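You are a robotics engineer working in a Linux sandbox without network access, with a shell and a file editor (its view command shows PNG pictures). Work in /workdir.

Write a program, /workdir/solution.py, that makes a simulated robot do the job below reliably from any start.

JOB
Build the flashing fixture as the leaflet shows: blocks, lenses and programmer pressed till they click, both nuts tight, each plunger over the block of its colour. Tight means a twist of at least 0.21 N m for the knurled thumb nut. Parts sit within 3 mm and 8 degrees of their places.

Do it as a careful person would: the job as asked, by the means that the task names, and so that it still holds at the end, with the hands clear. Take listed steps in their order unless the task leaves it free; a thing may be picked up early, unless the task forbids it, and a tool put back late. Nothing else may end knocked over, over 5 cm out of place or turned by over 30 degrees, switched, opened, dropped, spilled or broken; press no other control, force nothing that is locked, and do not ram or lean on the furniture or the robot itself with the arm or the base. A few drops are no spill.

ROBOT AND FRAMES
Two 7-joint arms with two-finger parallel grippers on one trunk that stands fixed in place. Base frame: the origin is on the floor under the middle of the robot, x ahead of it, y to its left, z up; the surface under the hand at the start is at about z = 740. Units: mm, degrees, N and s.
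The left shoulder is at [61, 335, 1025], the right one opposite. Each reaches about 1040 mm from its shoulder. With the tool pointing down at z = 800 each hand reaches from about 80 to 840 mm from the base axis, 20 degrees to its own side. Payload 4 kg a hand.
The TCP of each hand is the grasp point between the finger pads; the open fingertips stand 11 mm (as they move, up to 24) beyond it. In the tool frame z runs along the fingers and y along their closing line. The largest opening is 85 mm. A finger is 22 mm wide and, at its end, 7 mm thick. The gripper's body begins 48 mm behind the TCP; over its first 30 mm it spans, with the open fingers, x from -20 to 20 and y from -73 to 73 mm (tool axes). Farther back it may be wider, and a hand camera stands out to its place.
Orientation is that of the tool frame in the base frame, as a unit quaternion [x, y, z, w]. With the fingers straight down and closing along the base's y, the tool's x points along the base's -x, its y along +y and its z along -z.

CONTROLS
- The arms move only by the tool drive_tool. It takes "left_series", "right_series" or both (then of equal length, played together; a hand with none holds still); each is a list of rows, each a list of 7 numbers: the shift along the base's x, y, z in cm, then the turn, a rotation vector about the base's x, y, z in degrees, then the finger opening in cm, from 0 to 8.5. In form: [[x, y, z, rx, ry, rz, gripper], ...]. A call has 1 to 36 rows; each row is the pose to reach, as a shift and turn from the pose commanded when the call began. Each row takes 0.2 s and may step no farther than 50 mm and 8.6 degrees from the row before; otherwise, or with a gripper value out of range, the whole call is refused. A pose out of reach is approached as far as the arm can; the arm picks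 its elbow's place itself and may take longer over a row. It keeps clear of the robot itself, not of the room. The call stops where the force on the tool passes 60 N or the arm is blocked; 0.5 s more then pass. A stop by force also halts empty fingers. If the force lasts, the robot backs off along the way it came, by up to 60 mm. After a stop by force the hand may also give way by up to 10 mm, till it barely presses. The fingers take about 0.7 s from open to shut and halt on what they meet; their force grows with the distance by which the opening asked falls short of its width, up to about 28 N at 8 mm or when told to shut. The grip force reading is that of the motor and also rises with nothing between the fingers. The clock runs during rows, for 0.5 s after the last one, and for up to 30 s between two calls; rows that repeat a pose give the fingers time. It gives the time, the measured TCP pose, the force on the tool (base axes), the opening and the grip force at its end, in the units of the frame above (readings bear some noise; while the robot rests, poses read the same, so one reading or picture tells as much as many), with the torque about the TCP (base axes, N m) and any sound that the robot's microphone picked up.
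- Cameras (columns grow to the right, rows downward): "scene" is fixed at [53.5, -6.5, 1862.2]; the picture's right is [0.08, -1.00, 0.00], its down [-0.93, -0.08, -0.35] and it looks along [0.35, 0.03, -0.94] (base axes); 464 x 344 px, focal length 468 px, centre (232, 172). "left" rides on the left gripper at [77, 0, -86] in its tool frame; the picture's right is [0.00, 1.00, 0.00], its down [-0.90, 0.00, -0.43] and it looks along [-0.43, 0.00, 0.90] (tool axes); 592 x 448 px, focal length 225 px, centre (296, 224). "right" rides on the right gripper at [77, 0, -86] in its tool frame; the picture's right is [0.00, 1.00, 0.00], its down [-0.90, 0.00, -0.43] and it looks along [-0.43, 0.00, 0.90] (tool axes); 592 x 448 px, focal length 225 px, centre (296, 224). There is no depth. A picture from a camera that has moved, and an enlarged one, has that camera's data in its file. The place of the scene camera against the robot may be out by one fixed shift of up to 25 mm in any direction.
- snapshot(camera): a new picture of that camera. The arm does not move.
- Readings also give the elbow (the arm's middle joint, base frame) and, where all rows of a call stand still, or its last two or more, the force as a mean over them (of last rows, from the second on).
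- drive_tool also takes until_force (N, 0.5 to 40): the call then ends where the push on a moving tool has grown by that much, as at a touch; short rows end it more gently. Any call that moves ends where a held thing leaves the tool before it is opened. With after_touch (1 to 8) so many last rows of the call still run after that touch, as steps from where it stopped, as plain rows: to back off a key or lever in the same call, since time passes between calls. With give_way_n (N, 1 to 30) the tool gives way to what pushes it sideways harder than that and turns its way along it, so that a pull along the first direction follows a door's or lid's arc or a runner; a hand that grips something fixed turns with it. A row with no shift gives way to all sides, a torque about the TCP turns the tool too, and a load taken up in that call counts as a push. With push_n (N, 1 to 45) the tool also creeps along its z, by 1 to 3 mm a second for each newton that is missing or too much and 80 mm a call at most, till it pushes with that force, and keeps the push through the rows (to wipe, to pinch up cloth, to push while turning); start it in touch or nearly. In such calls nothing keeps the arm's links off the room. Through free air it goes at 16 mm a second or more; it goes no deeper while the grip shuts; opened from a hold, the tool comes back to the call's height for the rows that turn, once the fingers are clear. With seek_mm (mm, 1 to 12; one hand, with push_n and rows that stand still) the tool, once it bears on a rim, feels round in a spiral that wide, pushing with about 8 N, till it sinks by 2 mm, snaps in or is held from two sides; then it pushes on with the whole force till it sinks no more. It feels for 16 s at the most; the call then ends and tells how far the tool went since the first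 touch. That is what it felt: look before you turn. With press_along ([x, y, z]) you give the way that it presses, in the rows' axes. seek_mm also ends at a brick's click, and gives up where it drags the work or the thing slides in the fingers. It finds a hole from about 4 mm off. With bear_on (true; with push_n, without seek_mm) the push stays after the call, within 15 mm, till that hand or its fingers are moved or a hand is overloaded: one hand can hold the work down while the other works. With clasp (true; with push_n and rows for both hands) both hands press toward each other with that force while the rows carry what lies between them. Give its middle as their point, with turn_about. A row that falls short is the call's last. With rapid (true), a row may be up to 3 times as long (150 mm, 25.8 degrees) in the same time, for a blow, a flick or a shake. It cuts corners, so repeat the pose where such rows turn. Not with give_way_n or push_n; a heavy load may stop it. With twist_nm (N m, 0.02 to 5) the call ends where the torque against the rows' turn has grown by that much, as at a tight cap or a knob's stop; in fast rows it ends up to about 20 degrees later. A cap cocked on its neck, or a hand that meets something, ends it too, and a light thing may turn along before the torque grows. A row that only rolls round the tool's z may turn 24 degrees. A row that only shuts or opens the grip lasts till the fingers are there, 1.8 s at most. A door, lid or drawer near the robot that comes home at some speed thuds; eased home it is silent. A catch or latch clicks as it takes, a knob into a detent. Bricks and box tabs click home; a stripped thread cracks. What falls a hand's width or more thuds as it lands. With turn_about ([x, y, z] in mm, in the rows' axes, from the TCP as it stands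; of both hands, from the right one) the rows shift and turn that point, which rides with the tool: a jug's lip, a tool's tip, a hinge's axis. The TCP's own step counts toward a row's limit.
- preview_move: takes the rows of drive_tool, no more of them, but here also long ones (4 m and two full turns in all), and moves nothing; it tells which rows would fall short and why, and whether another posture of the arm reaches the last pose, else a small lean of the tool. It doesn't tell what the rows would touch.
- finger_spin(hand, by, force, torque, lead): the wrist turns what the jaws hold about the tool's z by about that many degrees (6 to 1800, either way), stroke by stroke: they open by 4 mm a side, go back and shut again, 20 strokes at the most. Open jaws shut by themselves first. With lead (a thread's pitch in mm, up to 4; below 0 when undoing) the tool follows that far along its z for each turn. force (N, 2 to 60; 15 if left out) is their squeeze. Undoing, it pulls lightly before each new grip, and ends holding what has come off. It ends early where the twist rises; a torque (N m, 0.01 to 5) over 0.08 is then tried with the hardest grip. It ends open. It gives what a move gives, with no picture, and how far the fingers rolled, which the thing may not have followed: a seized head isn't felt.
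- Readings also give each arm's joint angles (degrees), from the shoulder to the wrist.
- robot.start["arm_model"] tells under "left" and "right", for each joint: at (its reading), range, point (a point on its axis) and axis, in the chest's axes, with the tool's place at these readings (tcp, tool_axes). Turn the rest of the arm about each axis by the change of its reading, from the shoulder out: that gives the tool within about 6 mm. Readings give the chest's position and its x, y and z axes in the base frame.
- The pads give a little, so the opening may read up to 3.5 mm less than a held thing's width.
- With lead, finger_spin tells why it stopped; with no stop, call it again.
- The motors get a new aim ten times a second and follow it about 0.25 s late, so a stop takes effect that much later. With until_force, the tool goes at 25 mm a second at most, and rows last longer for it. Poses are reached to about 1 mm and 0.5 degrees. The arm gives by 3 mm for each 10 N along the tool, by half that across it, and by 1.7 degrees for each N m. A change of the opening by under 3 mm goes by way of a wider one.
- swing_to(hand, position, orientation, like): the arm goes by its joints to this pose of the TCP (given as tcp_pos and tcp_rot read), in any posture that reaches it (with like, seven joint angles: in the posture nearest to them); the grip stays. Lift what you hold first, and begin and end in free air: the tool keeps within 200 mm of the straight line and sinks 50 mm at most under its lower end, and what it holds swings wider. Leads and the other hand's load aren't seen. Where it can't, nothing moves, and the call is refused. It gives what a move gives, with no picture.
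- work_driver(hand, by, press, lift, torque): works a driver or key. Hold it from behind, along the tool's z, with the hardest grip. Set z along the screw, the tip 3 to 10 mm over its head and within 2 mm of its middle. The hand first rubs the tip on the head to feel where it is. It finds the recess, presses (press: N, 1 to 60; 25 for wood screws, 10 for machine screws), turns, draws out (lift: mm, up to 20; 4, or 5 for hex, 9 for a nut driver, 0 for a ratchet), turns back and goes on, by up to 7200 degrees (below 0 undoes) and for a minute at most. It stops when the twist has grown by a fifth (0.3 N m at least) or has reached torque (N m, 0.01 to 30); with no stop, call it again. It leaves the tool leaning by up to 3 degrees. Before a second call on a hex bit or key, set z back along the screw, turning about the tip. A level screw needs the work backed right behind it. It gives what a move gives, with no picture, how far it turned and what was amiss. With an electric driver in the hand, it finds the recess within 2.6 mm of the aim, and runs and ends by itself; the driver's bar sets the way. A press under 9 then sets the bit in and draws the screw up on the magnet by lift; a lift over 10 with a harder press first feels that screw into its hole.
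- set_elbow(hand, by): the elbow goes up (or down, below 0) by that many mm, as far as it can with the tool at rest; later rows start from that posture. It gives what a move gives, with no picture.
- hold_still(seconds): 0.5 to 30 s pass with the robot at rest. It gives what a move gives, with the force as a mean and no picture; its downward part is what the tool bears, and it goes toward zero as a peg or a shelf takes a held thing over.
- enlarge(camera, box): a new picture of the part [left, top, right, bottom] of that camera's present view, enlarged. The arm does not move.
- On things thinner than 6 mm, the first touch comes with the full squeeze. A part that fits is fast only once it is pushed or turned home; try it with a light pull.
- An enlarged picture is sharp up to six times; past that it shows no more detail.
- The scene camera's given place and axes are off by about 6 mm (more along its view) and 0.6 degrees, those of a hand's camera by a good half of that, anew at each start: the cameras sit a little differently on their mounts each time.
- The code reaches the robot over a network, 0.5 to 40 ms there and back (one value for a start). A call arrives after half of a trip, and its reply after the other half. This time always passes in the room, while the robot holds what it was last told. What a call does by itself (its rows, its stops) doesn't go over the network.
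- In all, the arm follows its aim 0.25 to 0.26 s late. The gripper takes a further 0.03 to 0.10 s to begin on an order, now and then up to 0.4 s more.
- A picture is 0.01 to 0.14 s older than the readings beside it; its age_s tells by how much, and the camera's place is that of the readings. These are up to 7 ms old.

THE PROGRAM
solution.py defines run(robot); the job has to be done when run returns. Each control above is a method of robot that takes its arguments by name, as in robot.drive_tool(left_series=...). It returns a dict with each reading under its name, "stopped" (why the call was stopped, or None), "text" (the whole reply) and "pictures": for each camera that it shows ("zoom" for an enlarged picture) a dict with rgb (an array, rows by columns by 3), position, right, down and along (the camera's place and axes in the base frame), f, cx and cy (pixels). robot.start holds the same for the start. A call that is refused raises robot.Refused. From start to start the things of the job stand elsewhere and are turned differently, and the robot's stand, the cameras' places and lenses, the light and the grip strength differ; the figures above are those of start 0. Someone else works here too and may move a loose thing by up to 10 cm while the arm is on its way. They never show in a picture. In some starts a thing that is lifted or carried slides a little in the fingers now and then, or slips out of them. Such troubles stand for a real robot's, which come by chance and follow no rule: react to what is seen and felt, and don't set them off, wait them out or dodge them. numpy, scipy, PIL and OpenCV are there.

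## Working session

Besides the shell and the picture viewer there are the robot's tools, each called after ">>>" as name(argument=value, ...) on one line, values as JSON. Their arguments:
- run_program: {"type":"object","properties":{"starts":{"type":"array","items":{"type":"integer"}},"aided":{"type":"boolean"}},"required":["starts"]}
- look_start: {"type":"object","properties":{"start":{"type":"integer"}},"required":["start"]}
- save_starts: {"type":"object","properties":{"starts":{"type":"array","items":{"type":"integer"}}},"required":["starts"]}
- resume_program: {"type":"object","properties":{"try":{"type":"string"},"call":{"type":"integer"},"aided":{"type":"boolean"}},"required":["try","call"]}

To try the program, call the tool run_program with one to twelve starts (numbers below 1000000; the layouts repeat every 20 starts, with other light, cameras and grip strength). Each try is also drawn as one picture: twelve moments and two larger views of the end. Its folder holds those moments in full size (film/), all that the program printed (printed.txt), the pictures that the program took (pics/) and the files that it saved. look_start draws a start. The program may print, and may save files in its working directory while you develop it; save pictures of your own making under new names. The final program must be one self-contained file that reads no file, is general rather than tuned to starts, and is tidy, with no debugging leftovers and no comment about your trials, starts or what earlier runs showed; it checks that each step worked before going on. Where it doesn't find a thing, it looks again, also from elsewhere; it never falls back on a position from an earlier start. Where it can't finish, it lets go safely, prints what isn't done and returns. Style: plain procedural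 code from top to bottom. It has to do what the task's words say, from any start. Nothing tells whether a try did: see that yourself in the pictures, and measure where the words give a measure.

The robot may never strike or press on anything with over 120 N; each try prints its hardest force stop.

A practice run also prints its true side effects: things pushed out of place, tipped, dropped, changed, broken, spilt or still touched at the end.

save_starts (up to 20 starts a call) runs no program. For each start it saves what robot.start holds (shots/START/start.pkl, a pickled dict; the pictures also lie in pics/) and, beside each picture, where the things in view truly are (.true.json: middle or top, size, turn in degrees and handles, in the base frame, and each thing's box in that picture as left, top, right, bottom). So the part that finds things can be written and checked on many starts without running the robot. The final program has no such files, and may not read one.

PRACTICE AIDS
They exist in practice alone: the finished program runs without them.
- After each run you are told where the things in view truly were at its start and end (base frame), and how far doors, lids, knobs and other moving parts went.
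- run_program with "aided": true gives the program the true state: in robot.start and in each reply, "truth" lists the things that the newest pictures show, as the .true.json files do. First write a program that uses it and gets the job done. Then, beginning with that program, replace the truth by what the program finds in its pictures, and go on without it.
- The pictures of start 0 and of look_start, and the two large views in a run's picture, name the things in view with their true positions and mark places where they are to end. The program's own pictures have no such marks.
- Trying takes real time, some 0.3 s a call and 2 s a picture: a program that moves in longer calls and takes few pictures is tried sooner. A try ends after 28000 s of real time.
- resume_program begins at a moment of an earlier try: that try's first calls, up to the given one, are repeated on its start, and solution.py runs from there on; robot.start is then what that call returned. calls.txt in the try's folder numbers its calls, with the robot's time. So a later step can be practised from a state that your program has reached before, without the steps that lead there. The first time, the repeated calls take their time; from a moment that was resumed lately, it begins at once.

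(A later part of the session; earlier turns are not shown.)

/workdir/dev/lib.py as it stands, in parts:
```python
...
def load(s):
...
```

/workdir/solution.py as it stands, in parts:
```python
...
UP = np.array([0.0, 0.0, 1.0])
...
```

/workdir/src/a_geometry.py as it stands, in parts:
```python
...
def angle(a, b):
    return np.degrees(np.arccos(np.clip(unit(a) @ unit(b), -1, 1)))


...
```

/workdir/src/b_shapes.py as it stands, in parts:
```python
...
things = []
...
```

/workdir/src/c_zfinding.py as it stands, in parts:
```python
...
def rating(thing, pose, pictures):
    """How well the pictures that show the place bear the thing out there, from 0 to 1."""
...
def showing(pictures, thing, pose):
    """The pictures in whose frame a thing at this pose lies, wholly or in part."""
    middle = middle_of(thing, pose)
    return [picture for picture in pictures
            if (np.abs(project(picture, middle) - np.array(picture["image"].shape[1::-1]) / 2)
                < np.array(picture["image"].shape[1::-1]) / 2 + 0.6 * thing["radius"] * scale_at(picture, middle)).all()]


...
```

```bash
cd /workdir; cat src/e_planning.py src/f_work.py
```

```text
# ---------------------------------------------------------------- planning how to take and set a part

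HOVER = 65.0


def twins(thing, pose):
    """The poses in which a thing is just as it is in this one."""
    if not thing["period"]:
        pose = pose @ turn(z=heading(pose[2, :2]))
    poses = [pose @ turn(z=yaw) for yaw in range(0, 360, thing["period"] or 15)]
    if thing.get("flips") and angle(pose[:3, 2], UP) > 30:
        poses += [twin @ shift(z=2 * thing["middle"][2]) @ turn(x=180) for twin in poses]
    return poses


def grips(thing):
    """Ways to hold a thing, in families of like slant.

    Each is a cost, the thing's pose in the tool's frame, and its width between the fingers.
    """
    low, high = thing["band"]
    band = np.outer(np.linspace(low, high, 41), UP)
    families = []
    for rank, (yaw, width) in enumerate(thing["sides"].items()):
        tip = fingertip_reach(width)
        for pitch in (0, *(sign * slant for slant in (12, 24, 35, 45, 55, 67, 79, 90, 112, 135) for sign in (-1, 1))):
            ways = []
            for price, aside, bite in ((0, 0, 6), (1.5, -6.5, 6), (1.5, 6.5, 6)) + ((2, 0, 3),) * (abs(pitch) > 50):
                for height in np.arange(high + 2, max(low + 1, high - 14), -1.5):
                    grip = inverse(shift(z=height) @ turn(z=yaw) @ DOWN @ turn(y=pitch) @ shift(aside, 0, bite - tip))
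                    touching = apply(grip, band)
                    contact = (high - low) * ((np.abs(touching[:, 0]) < 10.5) & (touching[:, 2] < tip)).mean()
                    if contact > 4:
                        ways.append((rank + price + 12 / contact + abs(touching[20, 0]) / 30, grip, width))
            families += [sorted(ways, key=lambda way: way[0])] if ways else []
    return families


def effort_of(hand, pose, rise):
    """The cost of working in this pose and above it; infinite where the arm cannot."""
    lean = angle(pose[:3, 2], -UP)
    if lean > 60 or abs(pose[2, 1]) > 0.55:
        return np.inf
    effort = max(strain(hand, pose), strain(hand, shift(z=rise) @ pose))
    return np.inf if effort > 0.97 else 2 * effort ** 3 + lean / 50 + 4 * abs(pose[2, 1]) + abs(roll_of(hand, pose)) / 300


def squeeze_of(pose, width, gap, points):
    """The cost of the lack of room for the hand in this pose, with the fingers shut on a width and opened."""
    fingers = finger_solids(width) + finger_solids(gap)[1:]
    if clearance(fingers, pose, points[0], 1.5) < 0.9 or clearance(WRIST_SOLIDS, pose, points[1], 8) < 7:
        return np.inf
    return max(0.0, 5 / max(clearance(fingers, shift(z=4.5) @ pose, points[0], 5), 0.1) - 1)


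def nearby(points, pose):
    """The points that the fingers may meet at a thing in this pose, and those that the wrist may."""
    distance = np.linalg.norm(points[:, :2] - pose[:2, 3], axis=1)
    return points[distance < 125], points[(distance < 360) & (points[:, 2] > TABLE + 12)]


def stances(hand, poses, grip, rise):
    """Those of a thing's poses in which the arm can work with this grip, with their costs, cheapest first."""
    efforts = [(effort_of(hand, pose @ inverse(grip), rise), pose) for pose in poses]
    return sorted([effort for effort in efforts if effort[0] < np.inf], key=lambda effort: effort[0])


def best_stance(efforts, grip, width, points, choices, limit):
    """The cheapest of the stances below the limit, with room for the hand.

    Each choice is a cost, a height above the pose and an opening; the last needs the least room.
    Gives the cost, the thing's pose, the height and the opening.
    """
    best = (limit, None, 0.0, 0.0)
    for effort, pose in efforts:
        for cost, height, gap in choices[::-1] if effort < best[0] else ():
            total = effort + cost + squeeze_of(shift(z=height) @ pose @ inverse(grip), width, gap, points)
            if total == np.inf:
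                break
            best = (total, pose, height, gap) if total < best[0] else best
    return best


def plan_move(thing, start, seat, hands=HANDS, limit=8.0):
    """The best way for one hand to take a thing from its start to a seat, or None."""
    points = cloud(thing)
    at_start, at_seat = nearby(points, start), nearby(points, seat["pose"])
    starts, ends = twins(thing, start), twins(thing, seat["pose"])
    options = []
    for family in grips(thing):
        cost, grip, _ = family[0]
        for hand in hands if seat["way"] != "screw" or grip[2, 2] < -0.999 else ():
            takes = stances(hand, starts, grip, HOVER)
            puts = stances(hand, ends, grip, seat["depth"] + 15) if takes else []
            if puts:
                options.append((cost + takes[0][0] + puts[0][0], hand, family, takes, puts))
    plan = None
    for _, hand, family, takes, puts in sorted(options, key=lambda option: option[0]):
        for cost, grip, width in family:
            if cost + takes[0][0] + puts[0][0] > limit - (0.5 if plan else 0):
                break
            if seat["way"] == "screw" and abs(grip[0, 3]) > 0.1:
                continue
            openings = [(price, 0.0, width + extra) for price, extra in ((0, 16), (0.4, 10), (1.2, 6), (2, 4))]
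            releases = [(height / 20, height, width + 7) for height in np.arange(0, seat["slide"] + 1, 3.0)]
            take, begin, _, gap = best_stance(takes, grip, width, at_start, openings, limit - cost - puts[0][0])
            if begin is not None:
                put, end, height, _ = best_stance(puts, grip, width, at_seat, releases, limit - cost - take)
                if end is not None:
                    limit = cost + take + put
                    plan = dict(cost=limit, hand=hand, grip=grip, width=width, gap=gap, start=begin, end=end,
                                release=height, seat=seat)
    return plan


def free_spots(thing, count=4):
    """Roomy places on the table or the trays, within both arms' reach if it may be."""
    points = cloud(thing)
    points = points[points[:, 2] > TABLE + 5, :2]
    near = max(min(apply(other["pose"], other["skin"])[:, 0].min() for other in things[:3]) + 30, 330)
    spots = np.array([(x, y) for x in np.arange(near, 720, 20) for y in range(-400, 500, 20)])
    room = cKDTree(points).query(spots)[0] - np.linalg.norm(thing["skin"][:, :2] - thing["middle"][:2], axis=1).max()
    worth = np.minimum(room, 60) - np.linalg.norm(spots - (450, 0), axis=1) / 12 - 1000 * (room < 20)
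    chosen = []
    for _ in range(count):
        best = spots[np.argmax(worth)]
        chosen += [np.array([*best, ground(np.array([*best, TABLE]), thing)])] if worth.max() > -500 else []
        worth[np.linalg.norm(spots - best, axis=1) < 110] = -1000
    return chosen


def lying(thing, spot, slant, yaw):
    """The pose in which a thing rests on a spot with this slant."""
    pose = turn(z=yaw) @ slant @ shift(*-thing["middle"])
    return shift(*spot) @ shift(z=-apply(pose, thing["skin"])[:, 2].min()) @ pose


def plan_relay(thing, seat, limit):
    """A move to a free spot from where the thing can be taken to its seat, or None."""
    plan = None
    for spot in free_spots(thing):
        tilt = thing["rests"][0][1]
        for yaw in (0, 60, -60, 120, -120, 180) if tilt else (0,):
            pose = lying(thing, spot, turn(y=tilt), yaw + 180)
            onward = plan_move(thing, pose, seat, limit=min(limit, 7.0))
            first = onward and plan_move(thing, thing["pose"], dict(pose=pose, depth=20, slide=0, way="rest"), limit=14)
            if first and (not plan or onward["cost"] + first["cost"] / 2 < plan["cost"]):
                plan = dict(first, cost=onward["cost"] + first["cost"] / 2)
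        if plan:
            return plan
    return None


# ---------------------------------------------------------------- taking and setting parts

def thing_of(kind):
    return next(thing for thing in things if thing["kind"] == kind)


def name_of(thing):
    return f"{thing['paint']} {thing['kind']}" if thing["kind"] in ("block", "lens", "plunger") else thing["kind"]


def seats():
    """The places of the parts in the leaflet's order.

    Each lies on a host; a part goes depth mm into it, and may slide the last slide mm by itself.
    """
    table = [("block", colour, "base", (x, 0, DECK), 6, 0, "click") for colour, x in SOCKETS.items()]
    table += [("programmer", "orange", "base", (*HEADER, DECK + 0.8), 6.5, 0, "click")]
    table += [("lens", colour, "base", (*LAMPS[colour], DECK + 3), 10, 0, "click") for colour in ("red", "green")]
    table += [("bush", "brass", "base", (x, 0, DECK), 92, 21, "slide") for x in POSTS]
    table += [("plate", "orange", "base", (0, 0, DECK + 16), 76, 0, "slide")]
    table += [("ring", "white", "plate", (x, 0, 1.3), 6.7, 0, "slide") for x in SOCKETS.values()]
    table += [("sleeve", "dark", "base", (x, 0, DECK + 24), 68, 9, "slide") for x in POSTS]
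    table += [("bar", "bright", "base", (0, 0, DECK + 64), 28, 0, "slide")]
    table += [("nut", "white", "base", (x, 0, DECK + 74), 18, 0, "screw") for x in POSTS]
    table += [("plunger", colour, "bar", (x, 0, 10), 38, 15, "slide") for colour, x in SOCKETS.items()]
    return [dict(kind=kind, paint=paint, host=thing_of(host), place=shift(*place), depth=depth, slide=slide, way=way)
            for kind, paint, host, place, depth, slide, way in table]


def nearest_twin(thing, pose, like):
    """The twin of a pose that is turned most like another."""
    if pose[:3, 2] @ like[:3, 2] < 0 and thing.get("flips"):
        pose = pose @ shift(z=2 * thing["middle"][2]) @ turn(x=180)
    yaw = heading(pose[:3, :3].T @ like[:3, 0] + np.cross(pose[:3, :3].T @ like[:3, 1], UP))
    return pose @ turn(z=thing["period"] * round(yaw / thing["period"]) if thing["period"] else yaw)


def levelled(pose):
    """The pose set exactly upright where it is nearly so."""
    if angle(pose[:3, 2], UP) > 2.5:
        return pose
    return shift(*pose[:3, 3]) @ turn(z=heading(pose[:3, 0]))


def look_at(hand, thing, pose, margin):
    settle(hand)
    return take_picture(hand, apply(pose, thing["skin"]), margin)


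def lower(hand, goal, force, step=5.0):
    """Moves the hand down to the goal till it feels a push. Gives how far above the goal it stays."""
    samples = robot_state[hand]["samples"]
    if "row's line" in str(move(hand, goal, step, until_force=force)["stopped"]):
        robot_state[hand].update(aim=at_height(goal, measured(hand)[2, 3]), samples=min(samples, 1))
    return measured(hand)[2, 3] - goal[2, 3]


def rise(hand, height):
    move(hand, shift(z=height) @ aim(hand), 20)


def lose(thing, places):
    """Notes that a thing is no longer where it was, and where to look for it first."""
    log("LOSE", name_of(thing), np.round(places), truth_error(thing, shift(*places[0]))) #DEV
    thing.update(pose=None, fitted=False, places=places)


def holding(hand):
    """Whether the fingers still have their thing; if not, it is given up as fallen."""
    arm = robot_state[hand]
    if abs(reading(hand, "finger_gap") - arm["width"]) < 4:
        return True
    thing, here = arm["held"], apply(measured(hand) @ arm["grip"], arm["held"]["middle"])
    arm.update(held=None, grip=None)
    lose(thing, [arm["taken"], here, (arm["taken"] + here) / 2])
    thing["fallen"] = True
    set_gap(hand, min(arm["width"] + 10, 85))
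    return False


def grip_seen(hand, guess):
    """How a new picture shows the held thing to lie in the hand, and how well it bears that out."""
    thing = robot_state[hand]["held"]
    picture = look_at(hand, thing, measured(hand) @ guess, 9)
    tool = picture["tool"]
    pose = fit(thing, tool @ guess, [picture], (3, 0.6, 3, 0.5, 4, 0.5), (2.5, 1.5, 0.8, 0.5, 0.4), tool[:3, :3])[0]
    return inverse(tool) @ pose, support(thing, pose, picture)[0]


def take(thing, plan):
    """Grasps a thing as planned and lifts it. True if it is in the hand."""
    hand, arm = plan["hand"], robot_state[plan["hand"]]
    if not travel(hand, shift(z=HOVER) @ plan["start"] @ inverse(plan["grip"]), gap=plan["gap"]):
        return False
    was = thing["pose"]
    picture = look_at(hand, thing, was, 25)
    pose = max((levelled(settle_on(thing, guess, [picture])) for guess in (was, slide(thing, was, picture, 12)[1])),
               key=lambda pose: rating(thing, pose, [picture]))
    log("PICK", name_of(thing), between(was, pose), rating(thing, pose, [picture]), truth_error(thing, pose)) #DEV
    if rating(thing, pose, [picture]) < 0.45:
        lose(thing, [middle_of(thing)])
        return False
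    thing["pose"] = pose
    start = nearest_twin(thing, pose, plan["start"])
    if np.linalg.norm(middle_of(thing) - middle_of(thing, was)) > 4 or np.abs(between(plan["start"], start)[3:]).max() > 8:
        return False
    if lower(hand, start @ inverse(plan["grip"]), 6) < 3:
        set_gap(hand, 0)
        offset = between(plan["grip"], inverse(measured(hand)) @ start)
        arm.update(held=thing, grip=nudged(plan["grip"], offset * (1, 0, 1, 0, 1, 0)), width=plan["width"],
                   taken=middle_of(thing))
        if abs(reading(hand, "finger_gap") - plan["width"]) < 2.5:
            seen, borne = grip_seen(hand, arm["grip"])
            error = between(arm["grip"], seen)
            log("GRIP", name_of(thing), error, borne) #DEV
            if borne > 0.45 and np.abs(error[:3]).max() < 3.5:
                arm.update(grip=nudged(arm["grip"], error * (0, 1, 0, 0, 0, 0)), seen=seen, borne=borne)
                thing["pose"] = None
                rise(hand, HOVER)
                return holding(hand)
        arm.update(held=None, grip=None)
        set_gap(hand, plan["gap"])
    rise(hand, HOVER)
    lose(thing, [middle_of(thing)])
    return False


def look_in_hand(hand):
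    """Checks how the thing lies in the hand, and follows it where it has slid."""
    arm = robot_state[hand]
    seen, borne = grip_seen(hand, arm["seen"])
    change = between(arm["seen"], seen)
    log("HAND", name_of(arm["held"]), change, borne, truth_error(arm["held"], measured(hand) @ arm["grip"])) #DEV
    if np.linalg.norm(change[:3]) > 1.3 or abs(change[4]) > 2:
        arm.update(grip=nudged(arm["grip"], change * (1, 0, 1, 0, 1, 0)), seen=seen)


def move_with(host, pose):
    """Gives a host a new pose; what is fitted goes along with the base."""
    change = pose @ inverse(host["pose"])
    for thing in things:
        if thing is host or thing["fitted"] and host["kind"] == "base":
            thing["pose"] = change @ thing["pose"]


def look_at_seat(hand, seat):
    """Measures anew where the seat's host stands."""
    host = seat["host"]
    picture = take_picture(hand, seat["pose"][:3, 3] + np.outer((0, seat["depth"]), UP), 125 if seat["place"][0, 3] == 0 else 70)
    pose = fit(host, host["pose"], [picture], (1.5, 1.5, 0.1, 0.03, 0.03, 0.5), (2.5, 1.5, 0.8, 0.5))[0]
    log("HOST", between(host["pose"], pose)[[0, 1, 5]], support(host, pose, picture), truth_error(host, pose)) #DEV
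    if support(host, pose, picture)[0] > 0.45:
        move_with(host, pose)
    seat["pose"] = host["pose"] @ seat["place"]


def let_go(hand):
    """Opens the fingers a little, unloaded, and draws the hand up."""
    arm = robot_state[hand]
    arm["held"]["pose"] = measured(hand) @ arm["grip"]
    arm.update(held=None, grip=None)
    drive(hand, [at_height(aim(hand), measured(hand)[2, 3])] * 3, arm["width"] + 7)
    rise(hand, HOVER)


def clear_height(hand, pose, lowest):
    """The least height above a pose at which no post hides the held thing from the camera."""
    arm, base = robot_state[hand], thing_of("base")
    for height in np.arange(lowest, lowest + 100, 15):
        local = inverse(base["pose"]) @ shift(z=height) @ pose
        eye = (local @ inverse(arm["grip"]) @ arm["mount"])[:3, 3]
        if not hidden_by([rod(16, 0, 120, x) for x in POSTS if abs(x - local[0, 3]) > 20 and arm["held"]["radius"] < 60]
                         + [rod(1, 0, 1)], eye, apply(local, arm["held"]["skin"])).any():
            break
    return height


def press_home(hand, goal):
    """Presses a part down till it clicks. True if it is home."""
    robot_state["heard"] = ""
    for force in (12, 10, 8):
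        short = lower(hand, shift(z=-2 - force / 3.3) @ at_height(goal, min(goal[2, 3], aim(hand)[2, 3])), force, 1.0)
        above = measured(hand)[2, 3] - goal[2, 3]
        log("PRESS", force, above, robot_state["heard"]) #DEV
        if "snap" in robot_state["heard"]:
            return True
        if above > 3.5:
            return False
    return above < 1.5


def slide_home(hand, goal, depth, release):
    """Feeds a part in gently, and lets it down to where it is to be released. True if it got there."""
    if lower(hand, shift(z=max(depth - 6, -1.5)) @ goal, 7, 1.0) > 3.5:
        return False
    for _ in range(3):
        if depth < 8 or lower(hand, shift(z=release or -1) @ goal, 9) < 3:
            return True
        sideways = reading(hand, "force") * (1, 1, 0)
        goal = shift(*sideways / 6) @ goal
    return False


def screw_home(hand, goal, depth):
    """Sets a nut on its thread and spins it down till it is tight. True if it is."""
    above = lower(hand, shift(z=depth - 8) @ goal, 5, 1.0) + depth - 8
    log("NUT above", above) #DEV
    for _ in range(5):
        reply = call("finger_spin", hand=hand, by=1800, lead=1.25, torque=0.35)
        forget_aim(hand)
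        log("SPIN", measured(hand)[2, 3] - goal[2, 3], reply["text"][-700:].replace("\n", " | ")) #DEV
        if reply["stopped"] or measured(hand)[2, 3] - goal[2, 3] < 0.5:
            break
    return True


def set_in(plan):
    """Carries the held part to its seat and fits it there. True if it went home; the hand ends empty."""
    hand, seat = plan["hand"], plan["seat"]
    arm = robot_state[hand]
    thing, end = arm["held"], plan["end"]
    for attempt, (dx, dy) in enumerate(((0, 0), (0, 0), (1.4, 0), (-1.4, 0), (0, 1.4), (0, -1.4), (2.8, 0), (-2.8, 0))):
        if attempt in (0, 1, 4):
            there = travel(hand, shift(z=clear_height(hand, end, seat["depth"] + 12)) @ end @ inverse(arm["grip"]))
            if not holding(hand) or not there:
                return False
            look_in_hand(hand)
            look_at_seat(hand, seat)
            end = nearest_twin(thing, seat["pose"], end)
        goal = end @ inverse(arm["grip"])
        goal = shift(*(dy * goal[:3, 1] + dx * np.cross(UP, goal[:3, 1]))) @ goal
        lower(hand, shift(z=seat["depth"] + 3) @ goal, 6)
        note_pose(hand)
        if not holding(hand):
            return False
        log("ENTER", attempt, between(shift(z=seat["depth"] + 3) @ goal, measured(hand))) #DEV
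        if seat["way"] == "click":
            home = press_home(hand, goal)
        elif seat["way"] == "screw":
            home = screw_home(hand, goal, seat["depth"])
        else:
            home = slide_home(hand, goal, seat["depth"], plan["release"])
        log("HOME", home, between(goal, measured(hand)), reading(hand, "force")) #DEV
        if home:
            let_go(hand)
            thing["pose"] = end
            picture = look_at(hand, thing, end, 15)
            pose = fit(thing, end, [picture], (1, 1, 0.3, 0.3, 0.3, 2))[0]
            log("END", name_of(thing), between(end, pose), rating(thing, pose, [picture]), truth_error(thing, pose)) #DEV
            thing.update(pose=pose, fitted=True)
            return True
        move(hand, shift(z=seat["depth"] + 4) @ goal, 10)
        if not holding(hand):
            return False
    return False


def set_down(plan):
    """Carries the held thing to a free spot and leaves it there."""
    hand = plan["hand"]
    arm = robot_state[hand]
    there = travel(hand, shift(z=30) @ plan["end"] @ inverse(arm["grip"]))
    if holding(hand) and there:
        look_in_hand(hand)
        goal = plan["end"] @ inverse(arm["grip"])
        if lower(hand, shift(z=5) @ goal, 5) < 2:
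            lower(hand, shift(z=-2) @ goal, 3, 1.0)
        if holding(hand):
            thing = arm["held"]
            let_go(hand)
            thing["pose"] = plan["end"]


def search(thing):
    """Looks for a lost thing where it was last."""
    for place in thing["places"]:
        target = np.array([*place[:2], TABLE])
        hand = min(HANDS, key=lambda hand: np.linalg.norm(target - aim(hand)[:3, 3]))
        picture = look_down(hand, target, 330, 190)
        if picture:
            find_small([thing], [picture])
            log("SEARCH", name_of(thing), thing.get("score"), thing["pose"] is not None and truth_error(thing, thing["pose"])) #DEV
        if thing["pose"] is not None:
            return


def assemble(seat):
    """Brings a part to its seat. True if it is fitted."""
    for _ in range(8):
        loose = [thing for thing in things
                 if (thing["kind"], thing["paint"]) == (seat["kind"], seat["paint"]) and not thing["fitted"]]
        for thing in loose:
            if thing["pose"] is None and "places" in thing:
                search(thing)
        loose = [thing for thing in loose if thing["pose"] is not None]
        seat["pose"] = seat["host"]["pose"] @ seat["place"]
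        plans = [(plan_move(thing, thing["pose"], seat), thing) for thing in loose]
        if not any(plan for plan, _ in plans):
            plans = [(plan_relay(thing, seat, 8), thing) for thing in loose]
        if not any(plan for plan, _ in plans):
            return False
        plan, thing = min((pair for pair in plans if pair[0]), key=lambda pair: pair[0]["cost"])
        log("JOB", name_of(thing), plan["seat"]["way"], plan["hand"], round(plan["cost"], 1), plan["release"], between(turn(), plan["grip"])) #DEV
        if not take(thing, plan):
            continue
        if plan["seat"] is not seat:
            set_down(plan)
        elif set_in(plan):
            return True
        if robot_state[plan["hand"]]["held"]:
            return False
    return False
```

```bash
cd /workdir; for f in dev/hooks.py dev/lib.py dev/t_2.py dev/t_survey.py dev/e4.py dev/p2.py dev/v1.py dev/v2.py dev/show.sh; do echo "## $f"; cat $f; done; cut -c1-300 dev/known.py
```

```text
## dev/hooks.py


import pickle as _pickle, time as _time
np.set_printoptions(precision=2, suppress=True, linewidth=200)
_LOG = open('log.txt', 'w'); _T0 = _time.time(); _N = [0, 0]
def log(*a): print(*a, file=_LOG, flush=True)
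_call = call
def call(control, **kw):
    t = _time.time()
    try: r = _call(control, **kw)
    except Exception as e:
        log('  !', control, repr(e)[:300]); raise
    _N[0] += 1
    h = kw.get('hand') or kw.get('camera') or ('left' if 'left_series' in kw else 'right')
    if control in ('enlarge', 'snapshot', 'hold_still'): return r
    extra = [f'{k}: {v}' for k, v in r.items() if not k.startswith(('left_', 'right_', 'left j', 'right j', 'chest')) and k not in ('clock', 'stopped', 'text', 'pictures', 'truth', 'arm_model')]
    opts = {k: (len(v) if k.endswith('series') else v) for k, v in kw.items() if k != 'hand'}
    if h + '_tcp_pos' in r:
        log(f"  #{_N[0]} {r['clock']} [{_time.time()-_T0:.0f}] {control[:5]} {opts} {r[h+'_tcp_pos']} F{r[h+'_force']} g{r[h+'_finger_gap']}/{r[h+'_grip_force']} j{[round(a) for a in r[h+'_joint angles']]}", *[e[:260] for e in extra])
    else: log(f'  #{_N[0]}', control, opts, r['text'][:300].replace('\n', ' | '))
    return r
_take = take_picture
def take_picture(hand, *a, **k):
    p = _take(hand, *a, **k); _N[1] += 1; p['id'] = _N[1]
    q = {k: p[k] for k in ('hand', 'tool', 'f', 'centre', 'rgb', 'gap', 'id')}
    q['mount'] = robot_state[hand]['mount']; q['call'] = _N[0]
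    q['poses'] = [t['pose'] for t in things]; q['grey'] = robot_state[hand].get('grey')
    q['held'] = next((i for i, t in enumerate(things) if t is robot_state[hand]['held']), None); q['grip'] = robot_state[hand]['grip']
    with open('pics.pkl', 'ab') as f: _pickle.dump(q, f)
    log(f'  pic {_N[1]} (call {_N[0]})')
    return p
_TRUTH = [[]]
_call2 = call
def call(control, **kw):
    r = _call2(control, **kw)
    if r.get('truth'): _TRUTH[0] = r['truth']
    return r
_CENTRE = dict(plunger=-12, block=12.5, ring=8, nut=7.5, bush=8, sleeve=20, programmer=15, plate=4, bar=5, base=58, lens=8)
def truth_error(t, pose):
    c = [x for x in _TRUTH[0] if t['kind'] in x['name'] and (t['paint'] not in SOCKETS or t['paint'] in x['name'])]
    if not c: return None
    p = apply(pose, (0, 0, _CENTRE[t['kind']]))
    x = min(c, key=lambda x: np.linalg.norm(p - x['centre']))
    return 'T%s yaw %.1f/%s tilt %.1f/%s' % ((p - x['centre']).round(1), heading(pose[:3, 0]), x.get('yaw'), angle(pose[:3, 2], UP), x.get('tilt'))
## dev/lib.py
import glob, pickle, sys, time, json, os
exec(''.join(open(f).read() for f in sorted(glob.glob('/workdir/src/*.py'))))
np.set_printoptions(precision=2, suppress=True, linewidth=200)
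def load_pics(d):
    out=[]
    with open(os.path.join(d,'pics.pkl'),'rb') as f:
        while True:
            try: out.append(pickle.load(f))
            except EOFError: return out
def mont(ims,cols,out,size=None):
    ims=[np.clip(i,0,255).astype(np.uint8) for i in ims]
    ims=[cv2.cvtColor(i,cv2.COLOR_GRAY2RGB) if i.ndim==2 else i for i in ims]
    if size: ims=[cv2.resize(i,size,interpolation=cv2.INTER_AREA) for i in ims]
    h=max(i.shape[0] for i in ims); w=max(i.shape[1] for i in ims)
    rows=-(-len(ims)//cols); M=np.zeros((rows*h,cols*w,3),np.uint8)
    for k,i in enumerate(ims): M[k//cols*h:k//cols*h+i.shape[0],k%cols*w:k%cols*w+i.shape[1]]=i
    cv2.imwrite(out,M[...,::-1])
def overlay(picture,items,up=2,crop=None,colour=(255,0,255)):
    im=cv2.resize(picture['rgb'],None,fx=up,fy=up,interpolation=cv2.INTER_CUBIC)
    allp=[]
    for shape,pose in items:
        _,px,_,_=drawn(shape,pose,picture); allp.append(px)
        for u,v in (px+.5)*up-.5: 
            if 0<=round(v)<im.shape[0] and 0<=round(u)<im.shape[1]: im[round(v),round(u)]=colour
            if up>1 and 0<=round(v)<im.shape[0]-1 and 0<=round(u)<im.shape[1]-1: im[round(v):round(v)+2,round(u):round(u)+2]=colour
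    if crop:
        px=np.vstack(allp)
        if len(px):
            c=((px.min(0)+px.max(0))/2*up).astype(int); 
            im=cv2.getRectSubPix(im,(crop,crop),(float(c[0]),float(c[1])))
    return im
def load(s):
    d=(glob.glob(f'/workdir/runs/01[01]_start{s}'))[0]
    P=load_pics(d); T=pickle.load(open(d+'/truth.pkl','rb'))
    cal=pickle.load(open('/workdir/dev/cal.pkl','rb'))[s]
    for h in HANDS: robot_state[h]=dict(mount=MOUNT@cal[h][1],held=None)
    P=[develop(p) for p in P]
    things[:] = [dict(SHAPES[kind], kind=kind, paint=paint, pose=None, fitted=False) for kind, paint in KIT]
    for h in HANDS: robot_state[h]['grey']=table_grey([p for p in P if p['hand']==h and p['f']<450])
    return P,T,cal
def mosaic(pics,z=744,res=1.5,xr=(170,1050),yr=(-720,760)):
    X,Y=np.meshgrid(np.arange(xr[1],xr[0],-res),np.arange(yr[1],yr[0],-res),indexing='ij')
    pts=np.stack([X,Y,0*X+z],-1); best=np.full(X.shape,1e9); out=np.zeros(X.shape+(3,),np.float32)
    for p in pics:
        px=project(p,pts); ok=(px>2).all(-1)&(px[...,0]<589)&(px[...,1]<430)
        d=np.hypot(X-p['eye'][0,3],Y-p['eye'][1,3]); d[~ok]=1e9
        m=d<best; best[m]=d[m]; out[m]=sample(p['rgb'].astype(np.float32),px)[m]
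    return out
def load_run(d):
    P=load_pics(d)
    things[:] = [dict(SHAPES[kind], kind=kind, paint=paint, pose=None, fitted=False) for kind, paint in KIT]
    for p in P:
        robot_state[p['hand']]=dict(mount=p['mount'],grey=p['grey'],held=None); develop(p)
    return P
def subjects(d):
    P=load_run(d); out={}
    for l in open(d+'/log.txt'):
        if l.startswith('SUBJECT'): _,i,k=l.split(); out.setdefault(int(k),[]).append(P[int(i)-1])
    return out
def restore(p):
    for t,q in zip(things,p['poses']): t['pose']=q
## dev/t_2.py
def run(robot):
    connect(robot); recall(robot)
    for hand in HANDS:
        drive(hand,straight(aim(hand),at_height(aim(hand),1060)))
    S=seats()
    which=[k for k in KNOWN if KNOWN[k]['key']==[robot.start['truth'][0]['centre'][:2],robot.start['truth'][3]['centre'][:2]]][0]
    for k,seat in enumerate(S):
        if which in (19,14,16) and k in (0,1,2,3,4,5,9,10,11): continue
        if which==5 and k==3: continue
        ok=assemble(seat); log('DONE',k,ok,_N[0])
        if not ok:
            print('failed',k,seat['kind'])
            if any(robot_state[h]['held'] for h in HANDS) or k in (6,7,8,12,13,14): return
## dev/t_survey.py
def run(robot):
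    connect(robot)
    _pickle.dump(robot.start['truth'],open('truth.pkl','wb'))
    _pickle.dump(robot.start,open('start.pkl','wb'))
    b=[t for t in robot.start['truth'] if 'base' in t['name']][0]
    for hand in HANDS:
        drive(hand,straight(aim(hand),at_height(aim(hand),1090)))
    for hand,s in (('left',1),('right',-1)):
        for x,y in ((360,450),(360,150),(620,150),(620,450),(860,450),(860,150)):
            p=look_down(hand,np.array([x,s*y,TABLE]),440,250,rolls=[-bearing(hand,np.array([x,s*y,0]))+k for k in (0,)])
            log('view',x,y,p is not None)
        B=np.array([*b['centre'][:2],TABLE+DECK])
        out=turn(z=bearing(hand,B))
        for roll,lean in ((-60,(-25,-10,0)),(0,(0,0,0)),(60,(25,-10,0)),(0,(0,-30,0))):
            pose=view_pose(hand,B,270,roll,out[:3,:3]@lean)
            log('cal',roll,lean,strain(hand,pose))
            if strain(hand,pose)<1 and travel(hand,pose):
                settle(); take_picture(hand,B,100)
## dev/e4.py
exec(open('/workdir/dev/lib.py').read())
from multiprocessing import Pool
cv2.setNumThreads(1)
L=pickle.load(open('dev/large.pkl','rb'))
CENTRE=dict(plunger=-12,block=12.5,ring=8,nut=7.5,bush=8,sleeve=20,programmer=15)
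def one(s):
    P,T,cal=load(s); S=[p for p in P if p['f']<450]; t0=time.time(); SEEN.clear()
    for t,p in zip(things,L[s]): t['pose']=p
    find_table(S)
    find_small(things[6:],S)
    msg=f"{s} {time.time()-t0:.0f}s"
    for t in things[6:]:
        if t['pose'] is None: msg+=f" MISSING {t['paint']} {t['kind']} {np.round(unexplained(t,S)[:3]).tolist()}"; continue
        c=[x for x in T if t['kind'] in x['name'].replace('nest ring','ring') and (t['paint'] not in SOCKETS or t['paint'] in x['name'])]
        e=min([(apply(t['pose'],(0,0,CENTRE.get(t['kind'],0)))-x['centre'] for x in c)][0],key=np.linalg.norm) if c else np.zeros(3)
        if np.linalg.norm(e)>2.2 or t['score']<.6: msg+=f" {t['paint']} {t['kind']} {t['score']:.2f} {e.round(1)}"
    false=[(round(sc,2),k[0],p[:2,3].round()) for sc,k,p in SEEN if sc>.35 and all(t['pose'] is None or np.linalg.norm(middle_of(t)-middle_of(t,p))>8 or t['kind']!=k[0] for t in things[6:])]
    print(msg,flush=True)
    return [t['pose'] for t in things]
with Pool(2) as p: out=p.map(one,[int(a) for a in sys.argv[1:]] or range(20),1)
if len(out)==20: pickle.dump(out,open('dev/all.pkl','wb'))
## dev/p2.py
# offline: plan + route through a whole build
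exec(open('/workdir/dev/lib.py').read())
from multiprocessing import Pool
cv2.setNumThreads(1)
A=pickle.load(open('dev/all.pkl','rb'))
class R: pass
def log(*a): pass
def go(hand,goal,tag,msgs):
    other=HANDS[hand=='left']
    if apart(aim(other),park_pose(other))>30:
        if route(other,park_pose(other)) is None: msgs.append(f'PARK-{other}')
        robot_state[other]['aim']=park_pose(other)
    r=route(hand,goal)
    if r is None: msgs.append(f"ROUTE-{tag}-{hand} {aim(hand)[:3,3].round()} r{roll_of(hand,aim(hand)):.0f} s{strain(hand,aim(hand)):.2f} > {goal[:3,3].round()} r{roll_of(hand,goal):.0f} s{strain(hand,goal):.2f}")
    robot_state[hand]['aim']=goal
    return len(r or [])
def one(s):
    d=(glob.glob(f'/workdir/runs/01[01]_start{s}'))[0]
    r=R(); r.start=pickle.load(open(d+'/start.pkl','rb')); connect(r)
    for t,p in zip(things,A[s]): t['pose']=p
    for h in HANDS: robot_state[h]['aim']=park_pose(h)
    msgs=[]; t0=time.time(); n=0; relays=0
    for seat in seats():
        seat['pose']=seat['host']['pose']@seat['place']
        t=[t for t in things if (t['kind'],t['paint'])==(seat['kind'],seat['paint']) and not t['fitted']][0]
        for _ in range(3):
            if t['pose'] is None: break
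            p=plan_move(t,t['pose'],seat) or plan_relay(t,seat,8)
            if p is None: msgs.append(f"NONE-{name_of(t)}{t['pose'][:2,3].round()}"); break
            h=p['hand']; arm=robot_state[h]; r.start[h+'_finger_gap']=p['gap']
            n+=go(h,shift(z=HOVER)@p['start']@inverse(p['grip']),'to '+name_of(t),msgs)
            arm.update(held=t,grip=p['grip']); t['pose']=None; r.start[h+'_finger_gap']=p['width']
            n+=go(h,shift(z=p['seat']['depth']+12)@p['end']@inverse(p['grip']),'with '+name_of(t),msgs)
            arm.update(held=None,aim=shift(z=HOVER+p['release'])@p['end']@inverse(p['grip'])); t['pose']=p['end']
            if p['seat'] is seat: break
            relays+=1
        t['pose']=seat['pose']; t['fitted']=True
    print(s,n,'rows',relays,'relays',round(time.time()-t0),'s',*msgs,sep=' | ' ,flush=True)
with Pool(2) as p: p.map(one,[int(a) for a in sys.argv[1:]] or range(20),1)
## dev/v1.py
exec(open('/workdir/dev/lib.py').read())
ims=[]
for a in sys.argv[1:]:
    d,ids=a.split(':'); P=load_run(glob.glob(f'runs/{d}')[0])
    for i in ids.split(','):
        p=P[int(i)-1]; restore(p); robot_state[p['hand']]['mount']=p['mount']
        items=[(things[p['held']],p['tool']@p['grip'])] if p['held'] is not None else [(t,t['pose']) for t in things if t['pose'] is not None and len(showing([p],t,t['pose']))]
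        ims.append(overlay(p,items,1))
mont(ims,3,'a.png',(444,336))
## dev/v2.py
# crops of survey pictures round given places: args start:x,y
exec(open('/workdir/dev/lib.py').read())
A=pickle.load(open('dev/all.pkl','rb')); ims=[]
for a in sys.argv[1:]:
    s,xy=a.split(':'); s=int(s); P,T,cal=load(s)
    for t,p in zip(things,A[s]): t['pose']=p
    c=np.array([*map(float,xy.split(',')),750]) if ',' in xy else np.array([x for x in T if xy.replace('_',' ') in x['name']][0]['centre'])
    print(a,c,[(x['name'],x.get('tilt'),x['centre']) for x in T if np.linalg.norm(x['centre']-c)<15])
    p=min([p for p in P if p['f']<450 and (abs(project(p,c)-(296,224))<(270,200)).all()],key=lambda p:np.linalg.norm(p['eye'][:2,3]-c[:2]))
    im=overlay(p,[(t,t['pose']) for t in things[6:] if t['pose'] is not None and np.linalg.norm(middle_of(t)-c)<90],3)
    ims.append(cv2.putText(cv2.getRectSubPix(im,(300,300),tuple(map(float,project(p,c)*3))),a,(3,14),0,.5,(255,255,0)))
mont(ims,4,'a.png')
## dev/show.sh
#!/bin/bash
# usage: show.sh rundir pattern
grep -E "^(${2:-JOB|PICK|GRIP|HAND|HOST|ENTER|PRESS|HOME|END|LOSE|SEARCH|DONE|NUT|SPIN})" $1/log.txt | sed -E "s/np.float64//g; s/([0-9]\.[0-9]{2})[0-9]+/\1/g; s/ +/ /g" | cut -c1-${3:-170}
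KNOWN={0: {'poses': [[[0.00084, 1.0, 0.00028, 440.01496], [-1.0, 0.00084, -0.00062, 30.43097], [-0.00062, -0.00028, 1.0, 740.20176], [0.0, 0.0, 0.0, 1.0]], [[1.0, 0.00088, 5e-05, 405.15562], [-0.00088, 1.0, -4e-05, 323.98417], [-5e-05, 4e-05, 1.0, 739.89996], [0.0, 0.0, 0.0, 1.0]], [[1.0, -0.00112, 
def recall(robot):
    T=robot.start['truth']
    k=[k for k in KNOWN.values() if k['key']==[T[0]['centre'][:2],T[3]['centre'][:2]]][0]
    for t,p in zip(things,k['poses']): t['pose']=None if p is None else np.array(p)
    for h in HANDS: robot_state[h].update(mount=np.array(k[h]['mount']),grey=np.float32(k[h]['grey']))
```

```bash
cd /workdir; export OMP_NUM_THREADS=1 OPENBLAS_NUM_THREADS=1; python3 dev/v2.py 5:362,-258 9:283,-270 10:556,-66 17:557,-390 | cut -c1-250; (timeout 560 python3 dev/p2.py > /tmp/p2.txt 2>&1 &)
```

```text
5:362,-258 [ 362. -258.  750.] []
9:283,-270 [ 283. -270.  750.] []
10:556,-66 [556. -66. 750.] []
17:557,-390 [ 557. -390.  750.] [('blue plunger', 94, [557.0, -390.0, 757.0])]
```

View /workdir/a.png

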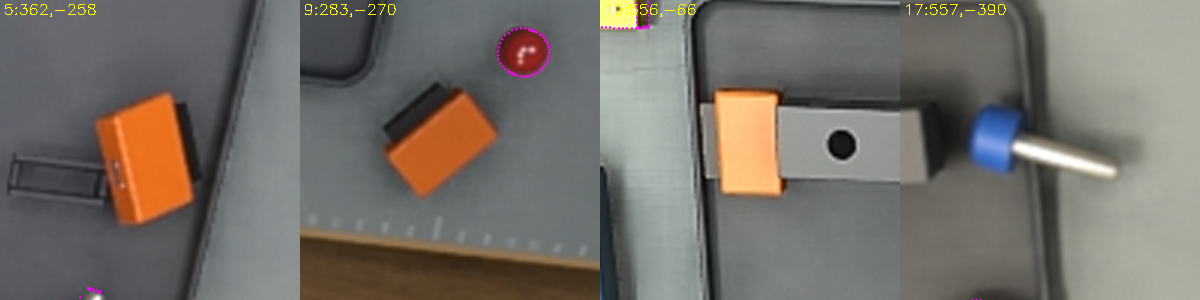

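```bash
cd /workdir; sleep 120; cat /tmp/p2.txt | cut -c1-400; pgrep -f p2.py
```

```text
0 | 894 | rows | 2 | relays | 11 | s
1 | 730 | rows | 0 | relays | 11 | s
2 | 727 | rows | 0 | relays | 9 | s
3 | 760 | rows | 1 | relays | 13 | s
5 | 719 | rows | 1 | relays | 11 | s
6 | 659 | rows | 1 | relays | 8 | s
4 | 647 | rows | 1 | relays | 30 | s | NONE-blue plunger[ 600. -219.]
8 | 752 | rows | 1 | relays | 8 | s
7 | 764 | rows | 3 | relays | 17 | s
9 | 648 | rows | 0 | relays | 6 | s
10 | 660 | rows | 2 | relays | 11 | s
11 | 643 | rows | 0 | relays | 8 | s
12 | 690 | rows | 1 | relays | 13 | s
13 | 766 | rows | 2 | relays | 20 | s
15 | 652 | rows | 0 | relays | 8 | s
14 | 802 | rows | 3 | relays | 20 | s
16 | 713 | rows | 3 | relays | 12 | s
17 | 626 | rows | 0 | relays | 10 | s
19 | 703 | rows | 0 | relays | 9 | s
18 | 618 | rows | 1 | relays | 52 | s | NONE-yellow plunger[ 534. -406.]
```

```bash
cd /workdir; export OMP_NUM_THREADS=1 OPENBLAS_NUM_THREADS=1; python3 dev/v2.py 4:blue_plunger 18:yellow_plunger 13:red_plunger 0:blue_plunger | cut -c1-250; python3 - <<'E'
import pickle,glob
for s in range(20):
    d=(glob.glob(f'/workdir/runs/01[01]_start{s}'))[0]
    T=pickle.load(open(d+'/truth.pkl','rb'))
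    print(s,[(x['name'][:3],x.get('tilt'),x['centre']) for x in T if 'plunger' in x['name'] and x.get('tilt')!=79],[(x['name'],x.get('tilt')) for x in T if 'plunger' not in x['name'] and (x.get('tilt') or 0)>3])
E
```

```text
4:blue_plunger [ 588. -223.  755.] [('blue plunger', 92, [588.0, -223.0, 755.0])]
18:yellow_plunger [ 539. -417.  756.] [('yellow plunger', 91, [539.0, -417.0, 756.0])]
13:red_plunger [ 703. -178.  748.] [('red plunger', 79, [703.0, -178.0, 748.0])]
0:blue_plunger [ 260. -315.  756.] [('blue plunger', 92, [260.0, -315.0, 756.0])]
0 [('blu', 92, [260.0, -315.0, 756.0])] []
1 [('blu', 94, [295.0, -73.0, 756.0])] []
2 [] []
3 [] []
4 [('red', 99, [340.0, -189.0, 754.0]), ('blu', 92, [588.0, -223.0, 755.0])] []
5 [('blu', 99, [291.0, -244.0, 754.0])] []
6 [('red', 92, [480.0, -3.0, 756.0])] [('white nest ring', 7)]
7 [('red', 95, [443.0, -312.0, 757.0]), ('yel', 110, [581.0, -101.0, 758.0])] []
8 [] []
9 [] [('white nest ring', 7)]
10 [('red', 95, [293.0, -64.0, 757.0])] []
11 [('blu', 92, [471.0, -276.0, 756.0])] []
12 [] []
13 [('blu', 92, [485.0, -328.0, 756.0])] []
14 [('blu', 100, [295.0, -182.0, 755.0])] []
15 [] []
16 [('red', 98, [567.0, -244.0, 754.0]), ('yel', 108, [655.0, -127.0, 758.0])] []
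17 [('blu', 94, [557.0, -390.0, 757.0])] []
18 [('red', 98, [617.0, -313.0, 754.0]), ('yel', 91, [539.0, -417.0, 756.0]), ('blu', 92, [311.0, -362.0, 756.0])] []
19 [('yel', 94, [245.0, -280.0, 756.0])] [('white nest ring', 7)]
```

View /workdir/a.png

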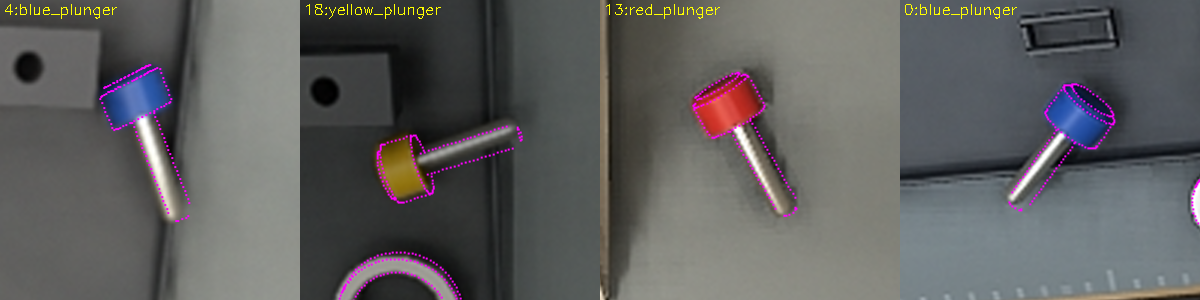

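```bash
cd /workdir; export OMP_NUM_THREADS=1 OPENBLAS_NUM_THREADS=1; cat dev/e1.py; python3 - <<'E'
exec(open('/workdir/dev/lib.py').read())
A=pickle.load(open('dev/all.pkl','rb'))
for s in (0,5,9,13):
    P,T,cal=load(s)
    S=[p for p in P if p['f']<450]
    for t,p in zip(things,A[s]): t['pose']=p
    print(s,len(P),[round(p['tool'][2,3]) for p in S],[round(angle(p['tool'][:3,2],-UP)) for p in S], [round(rating(t,t['pose'],showing(S,t,t['pose'])),2) for t in things[:6]])
print([ (A[s][3][:2,3].round().tolist()) for s in range(20)])
E
grep -hE "^(NUT|SPIN)" runs/014_start19/log.txt runs/014_start3/log.txt | cut -c1-900 | sed -n '1,2p;5p'; grep -hE "^NUT" runs/014_start*/log.txt | cut -c1-16 | tr '\n' ' '
```

```text
exec(open('/workdir/dev/lib.py').read())
from multiprocessing import Pool
cv2.setNumThreads(1)
def one(s):
    P,T,cal=load(s); S=[p for p in P if p['f']<450]; t0=time.time(); msg=''
    for t in [things[i] for i in (0,4,5,2,1,3)]:
        sc,pose=find_large(t,S); t['pose']=pose
        msg+=f" {t['kind'][:4]} {sc:.2f} {pose[0,3]:.0f},{pose[1,3]:.0f},{heading(pose[:,0]):.0f}|"
    print(s,msg,round(time.time()-t0),flush=True)
    return [t['pose'] for t in things[:6]]
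with Pool(2) as p: out=p.map(one,range(20),1)
pickle.dump(out,open('dev/large.pkl','wb'))
0 18 [1094, 1094, 1093, 1094, 1076, 1048, 1094, 1094, 1094, 1093, 1075, 1047] [0, 0, 0, 0, 10, 20, 0, 0, 0, 0, 10, 20] [np.float64(0.88), np.float64(0.62), np.float64(0.87), np.float64(0.62), np.float64(0.93), np.float64(0.75)]
5 19 [1094, 1094, 1095, 1093, 1074, 1046, 1094, 1094, 1093, 1094, 1077, 1046] [0, 0, 0, 0, 10, 20, 0, 0, 0, 0, 10, 20] [np.float64(0.88), np.float64(0.69), np.float64(0.65), np.float64(0.7), np.float64(0.99), np.float64(0.99)]
9 19 [1094, 1095, 1094, 1095, 1075, 1047, 1094, 1094, 1094, 1093, 1076, 1047] [0, 0, 0, 0, 10, 20, 0, 0, 0, 0, 10, 20] [np.float64(0.82), np.float64(0.7), np.float64(0.82), np.float64(0.59), np.float64(0.93), np.float64(0.96)]
13 19 [1093, 1093, 1094, 1094, 1076, 1049, 1095, 1094, 1094, 1094, 1076, 1048] [0, 0, 0, 0, 10, 20, 0, 0, 0, 0, 10, 20] [np.float64(0.75), np.float64(0.65), np.float64(0.84), np.float64(0.35), np.float64(0.88), np.float64(0.73)]
[[735.0, 14.0], [755.0, 49.0], [740.0, -73.0], [766.0, 96.0], [834.0, 209.0], [770.0, 116.0], [835.0, 140.0], [942.0, 29.0], [788.0, 237.0], [785.0, 142.0], [780.0, 221.0], [825.0, 62.0], [724.0, 4.0], [733.0, 86.0], [767.0, 102.0], [815.0, 121.0], [839.0, 166.0], [775.0, 85.0], [777.0, 30.0], [728.0, 27.0]]
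NUT above 9.5168088644499
SPIN 7.516808864449899 _force: [0.2, -0.1, 0.2] | left_mean force: [0.07, -0.14, 0.16] | left_torque: [0.0, 0.01, -0.01] | left_finger_gap: 44.3 | left_grip_force: 0.0 | left_joint angles: [-14.2, 45.0, -65.3, 105.2, 47.2, 61.3, 168.9] | left_elbow: [339.6, 411.9, 1325.8] | right_tcp_pos: [288.9, -660.0, 1053.8] | right_tcp_rot: [0.887, -0.463, 0.0, -0.001] | right_force: [0.5, 0.1, 0.2] | right_mean force: [-0.17, -0.09, 0.15] | right_torque: [0.03, 0.01, -0.01] | right_finger_gap: 85.2 | right_grip_force: 0.1 | right_joint angles: [-76.4, 15.3, -27.4, 89.1, 7.1, 77.4, -6.8] | right_elbow: [81.6, -436.1, 1429.0] | chest position: [0.0, -0.1, 1024.7] | chest axes: [[1.0, 0.0, 0.0], [0.0, 1.0, 0.0], [0.0, 0.0, 1.0]] | fingers rolled: 930.0 | strokes: 6
SPIN 3.5168088644498994 eft_torque: [0.03, 0.03, 0.02] | left_finger_gap: 44.3 | left_grip_force: 0.0 | left_joint angles: [-14.8, 45.6, -65.8, 105.9, 48.2, 60.6, 170.6] | left_elbow: [344.0, 413.6, 1321.8] | right_tcp_pos: [288.9, -660.0, 1053.8] | right_tcp_rot: [0.887, -0.463, 0.0, -0.001] | right_force: [0.3, -0.2, -0.2] | right_mean force: [-0.17, -0.21, -0.11] | right_torque: [0.04, -0.01, 0.03] | right_finger_gap: 85.2 | right_grip_force: 0.0 | right_joint angles: [-76.2, 15.2, -27.2, 89.1, 7.0, 77.4, -6.8] | right_elbow: [81.7, -436.6, 1430.6] | chest position: [0.0, -0.1, 1024.7] | chest axes: [[1.0, 0.0, 0.0], [0.0, 1.0, 0.0], [0.0, 0.0, 1.0]] | fingers rolled: 90.0 | strokes: 4 | stopped: the twist at the wrist rose to the torque asked for
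NUT above 14.520 NUT above 10.652 NUT above 10.077 NUT above 9.7256 NUT above 11.487 NUT above 14.886 NUT above 9.5168 NUT above 10.520 NUT above 15.454 NUT above 11.782 NUT above 19.021 NUT above 15.604 
```

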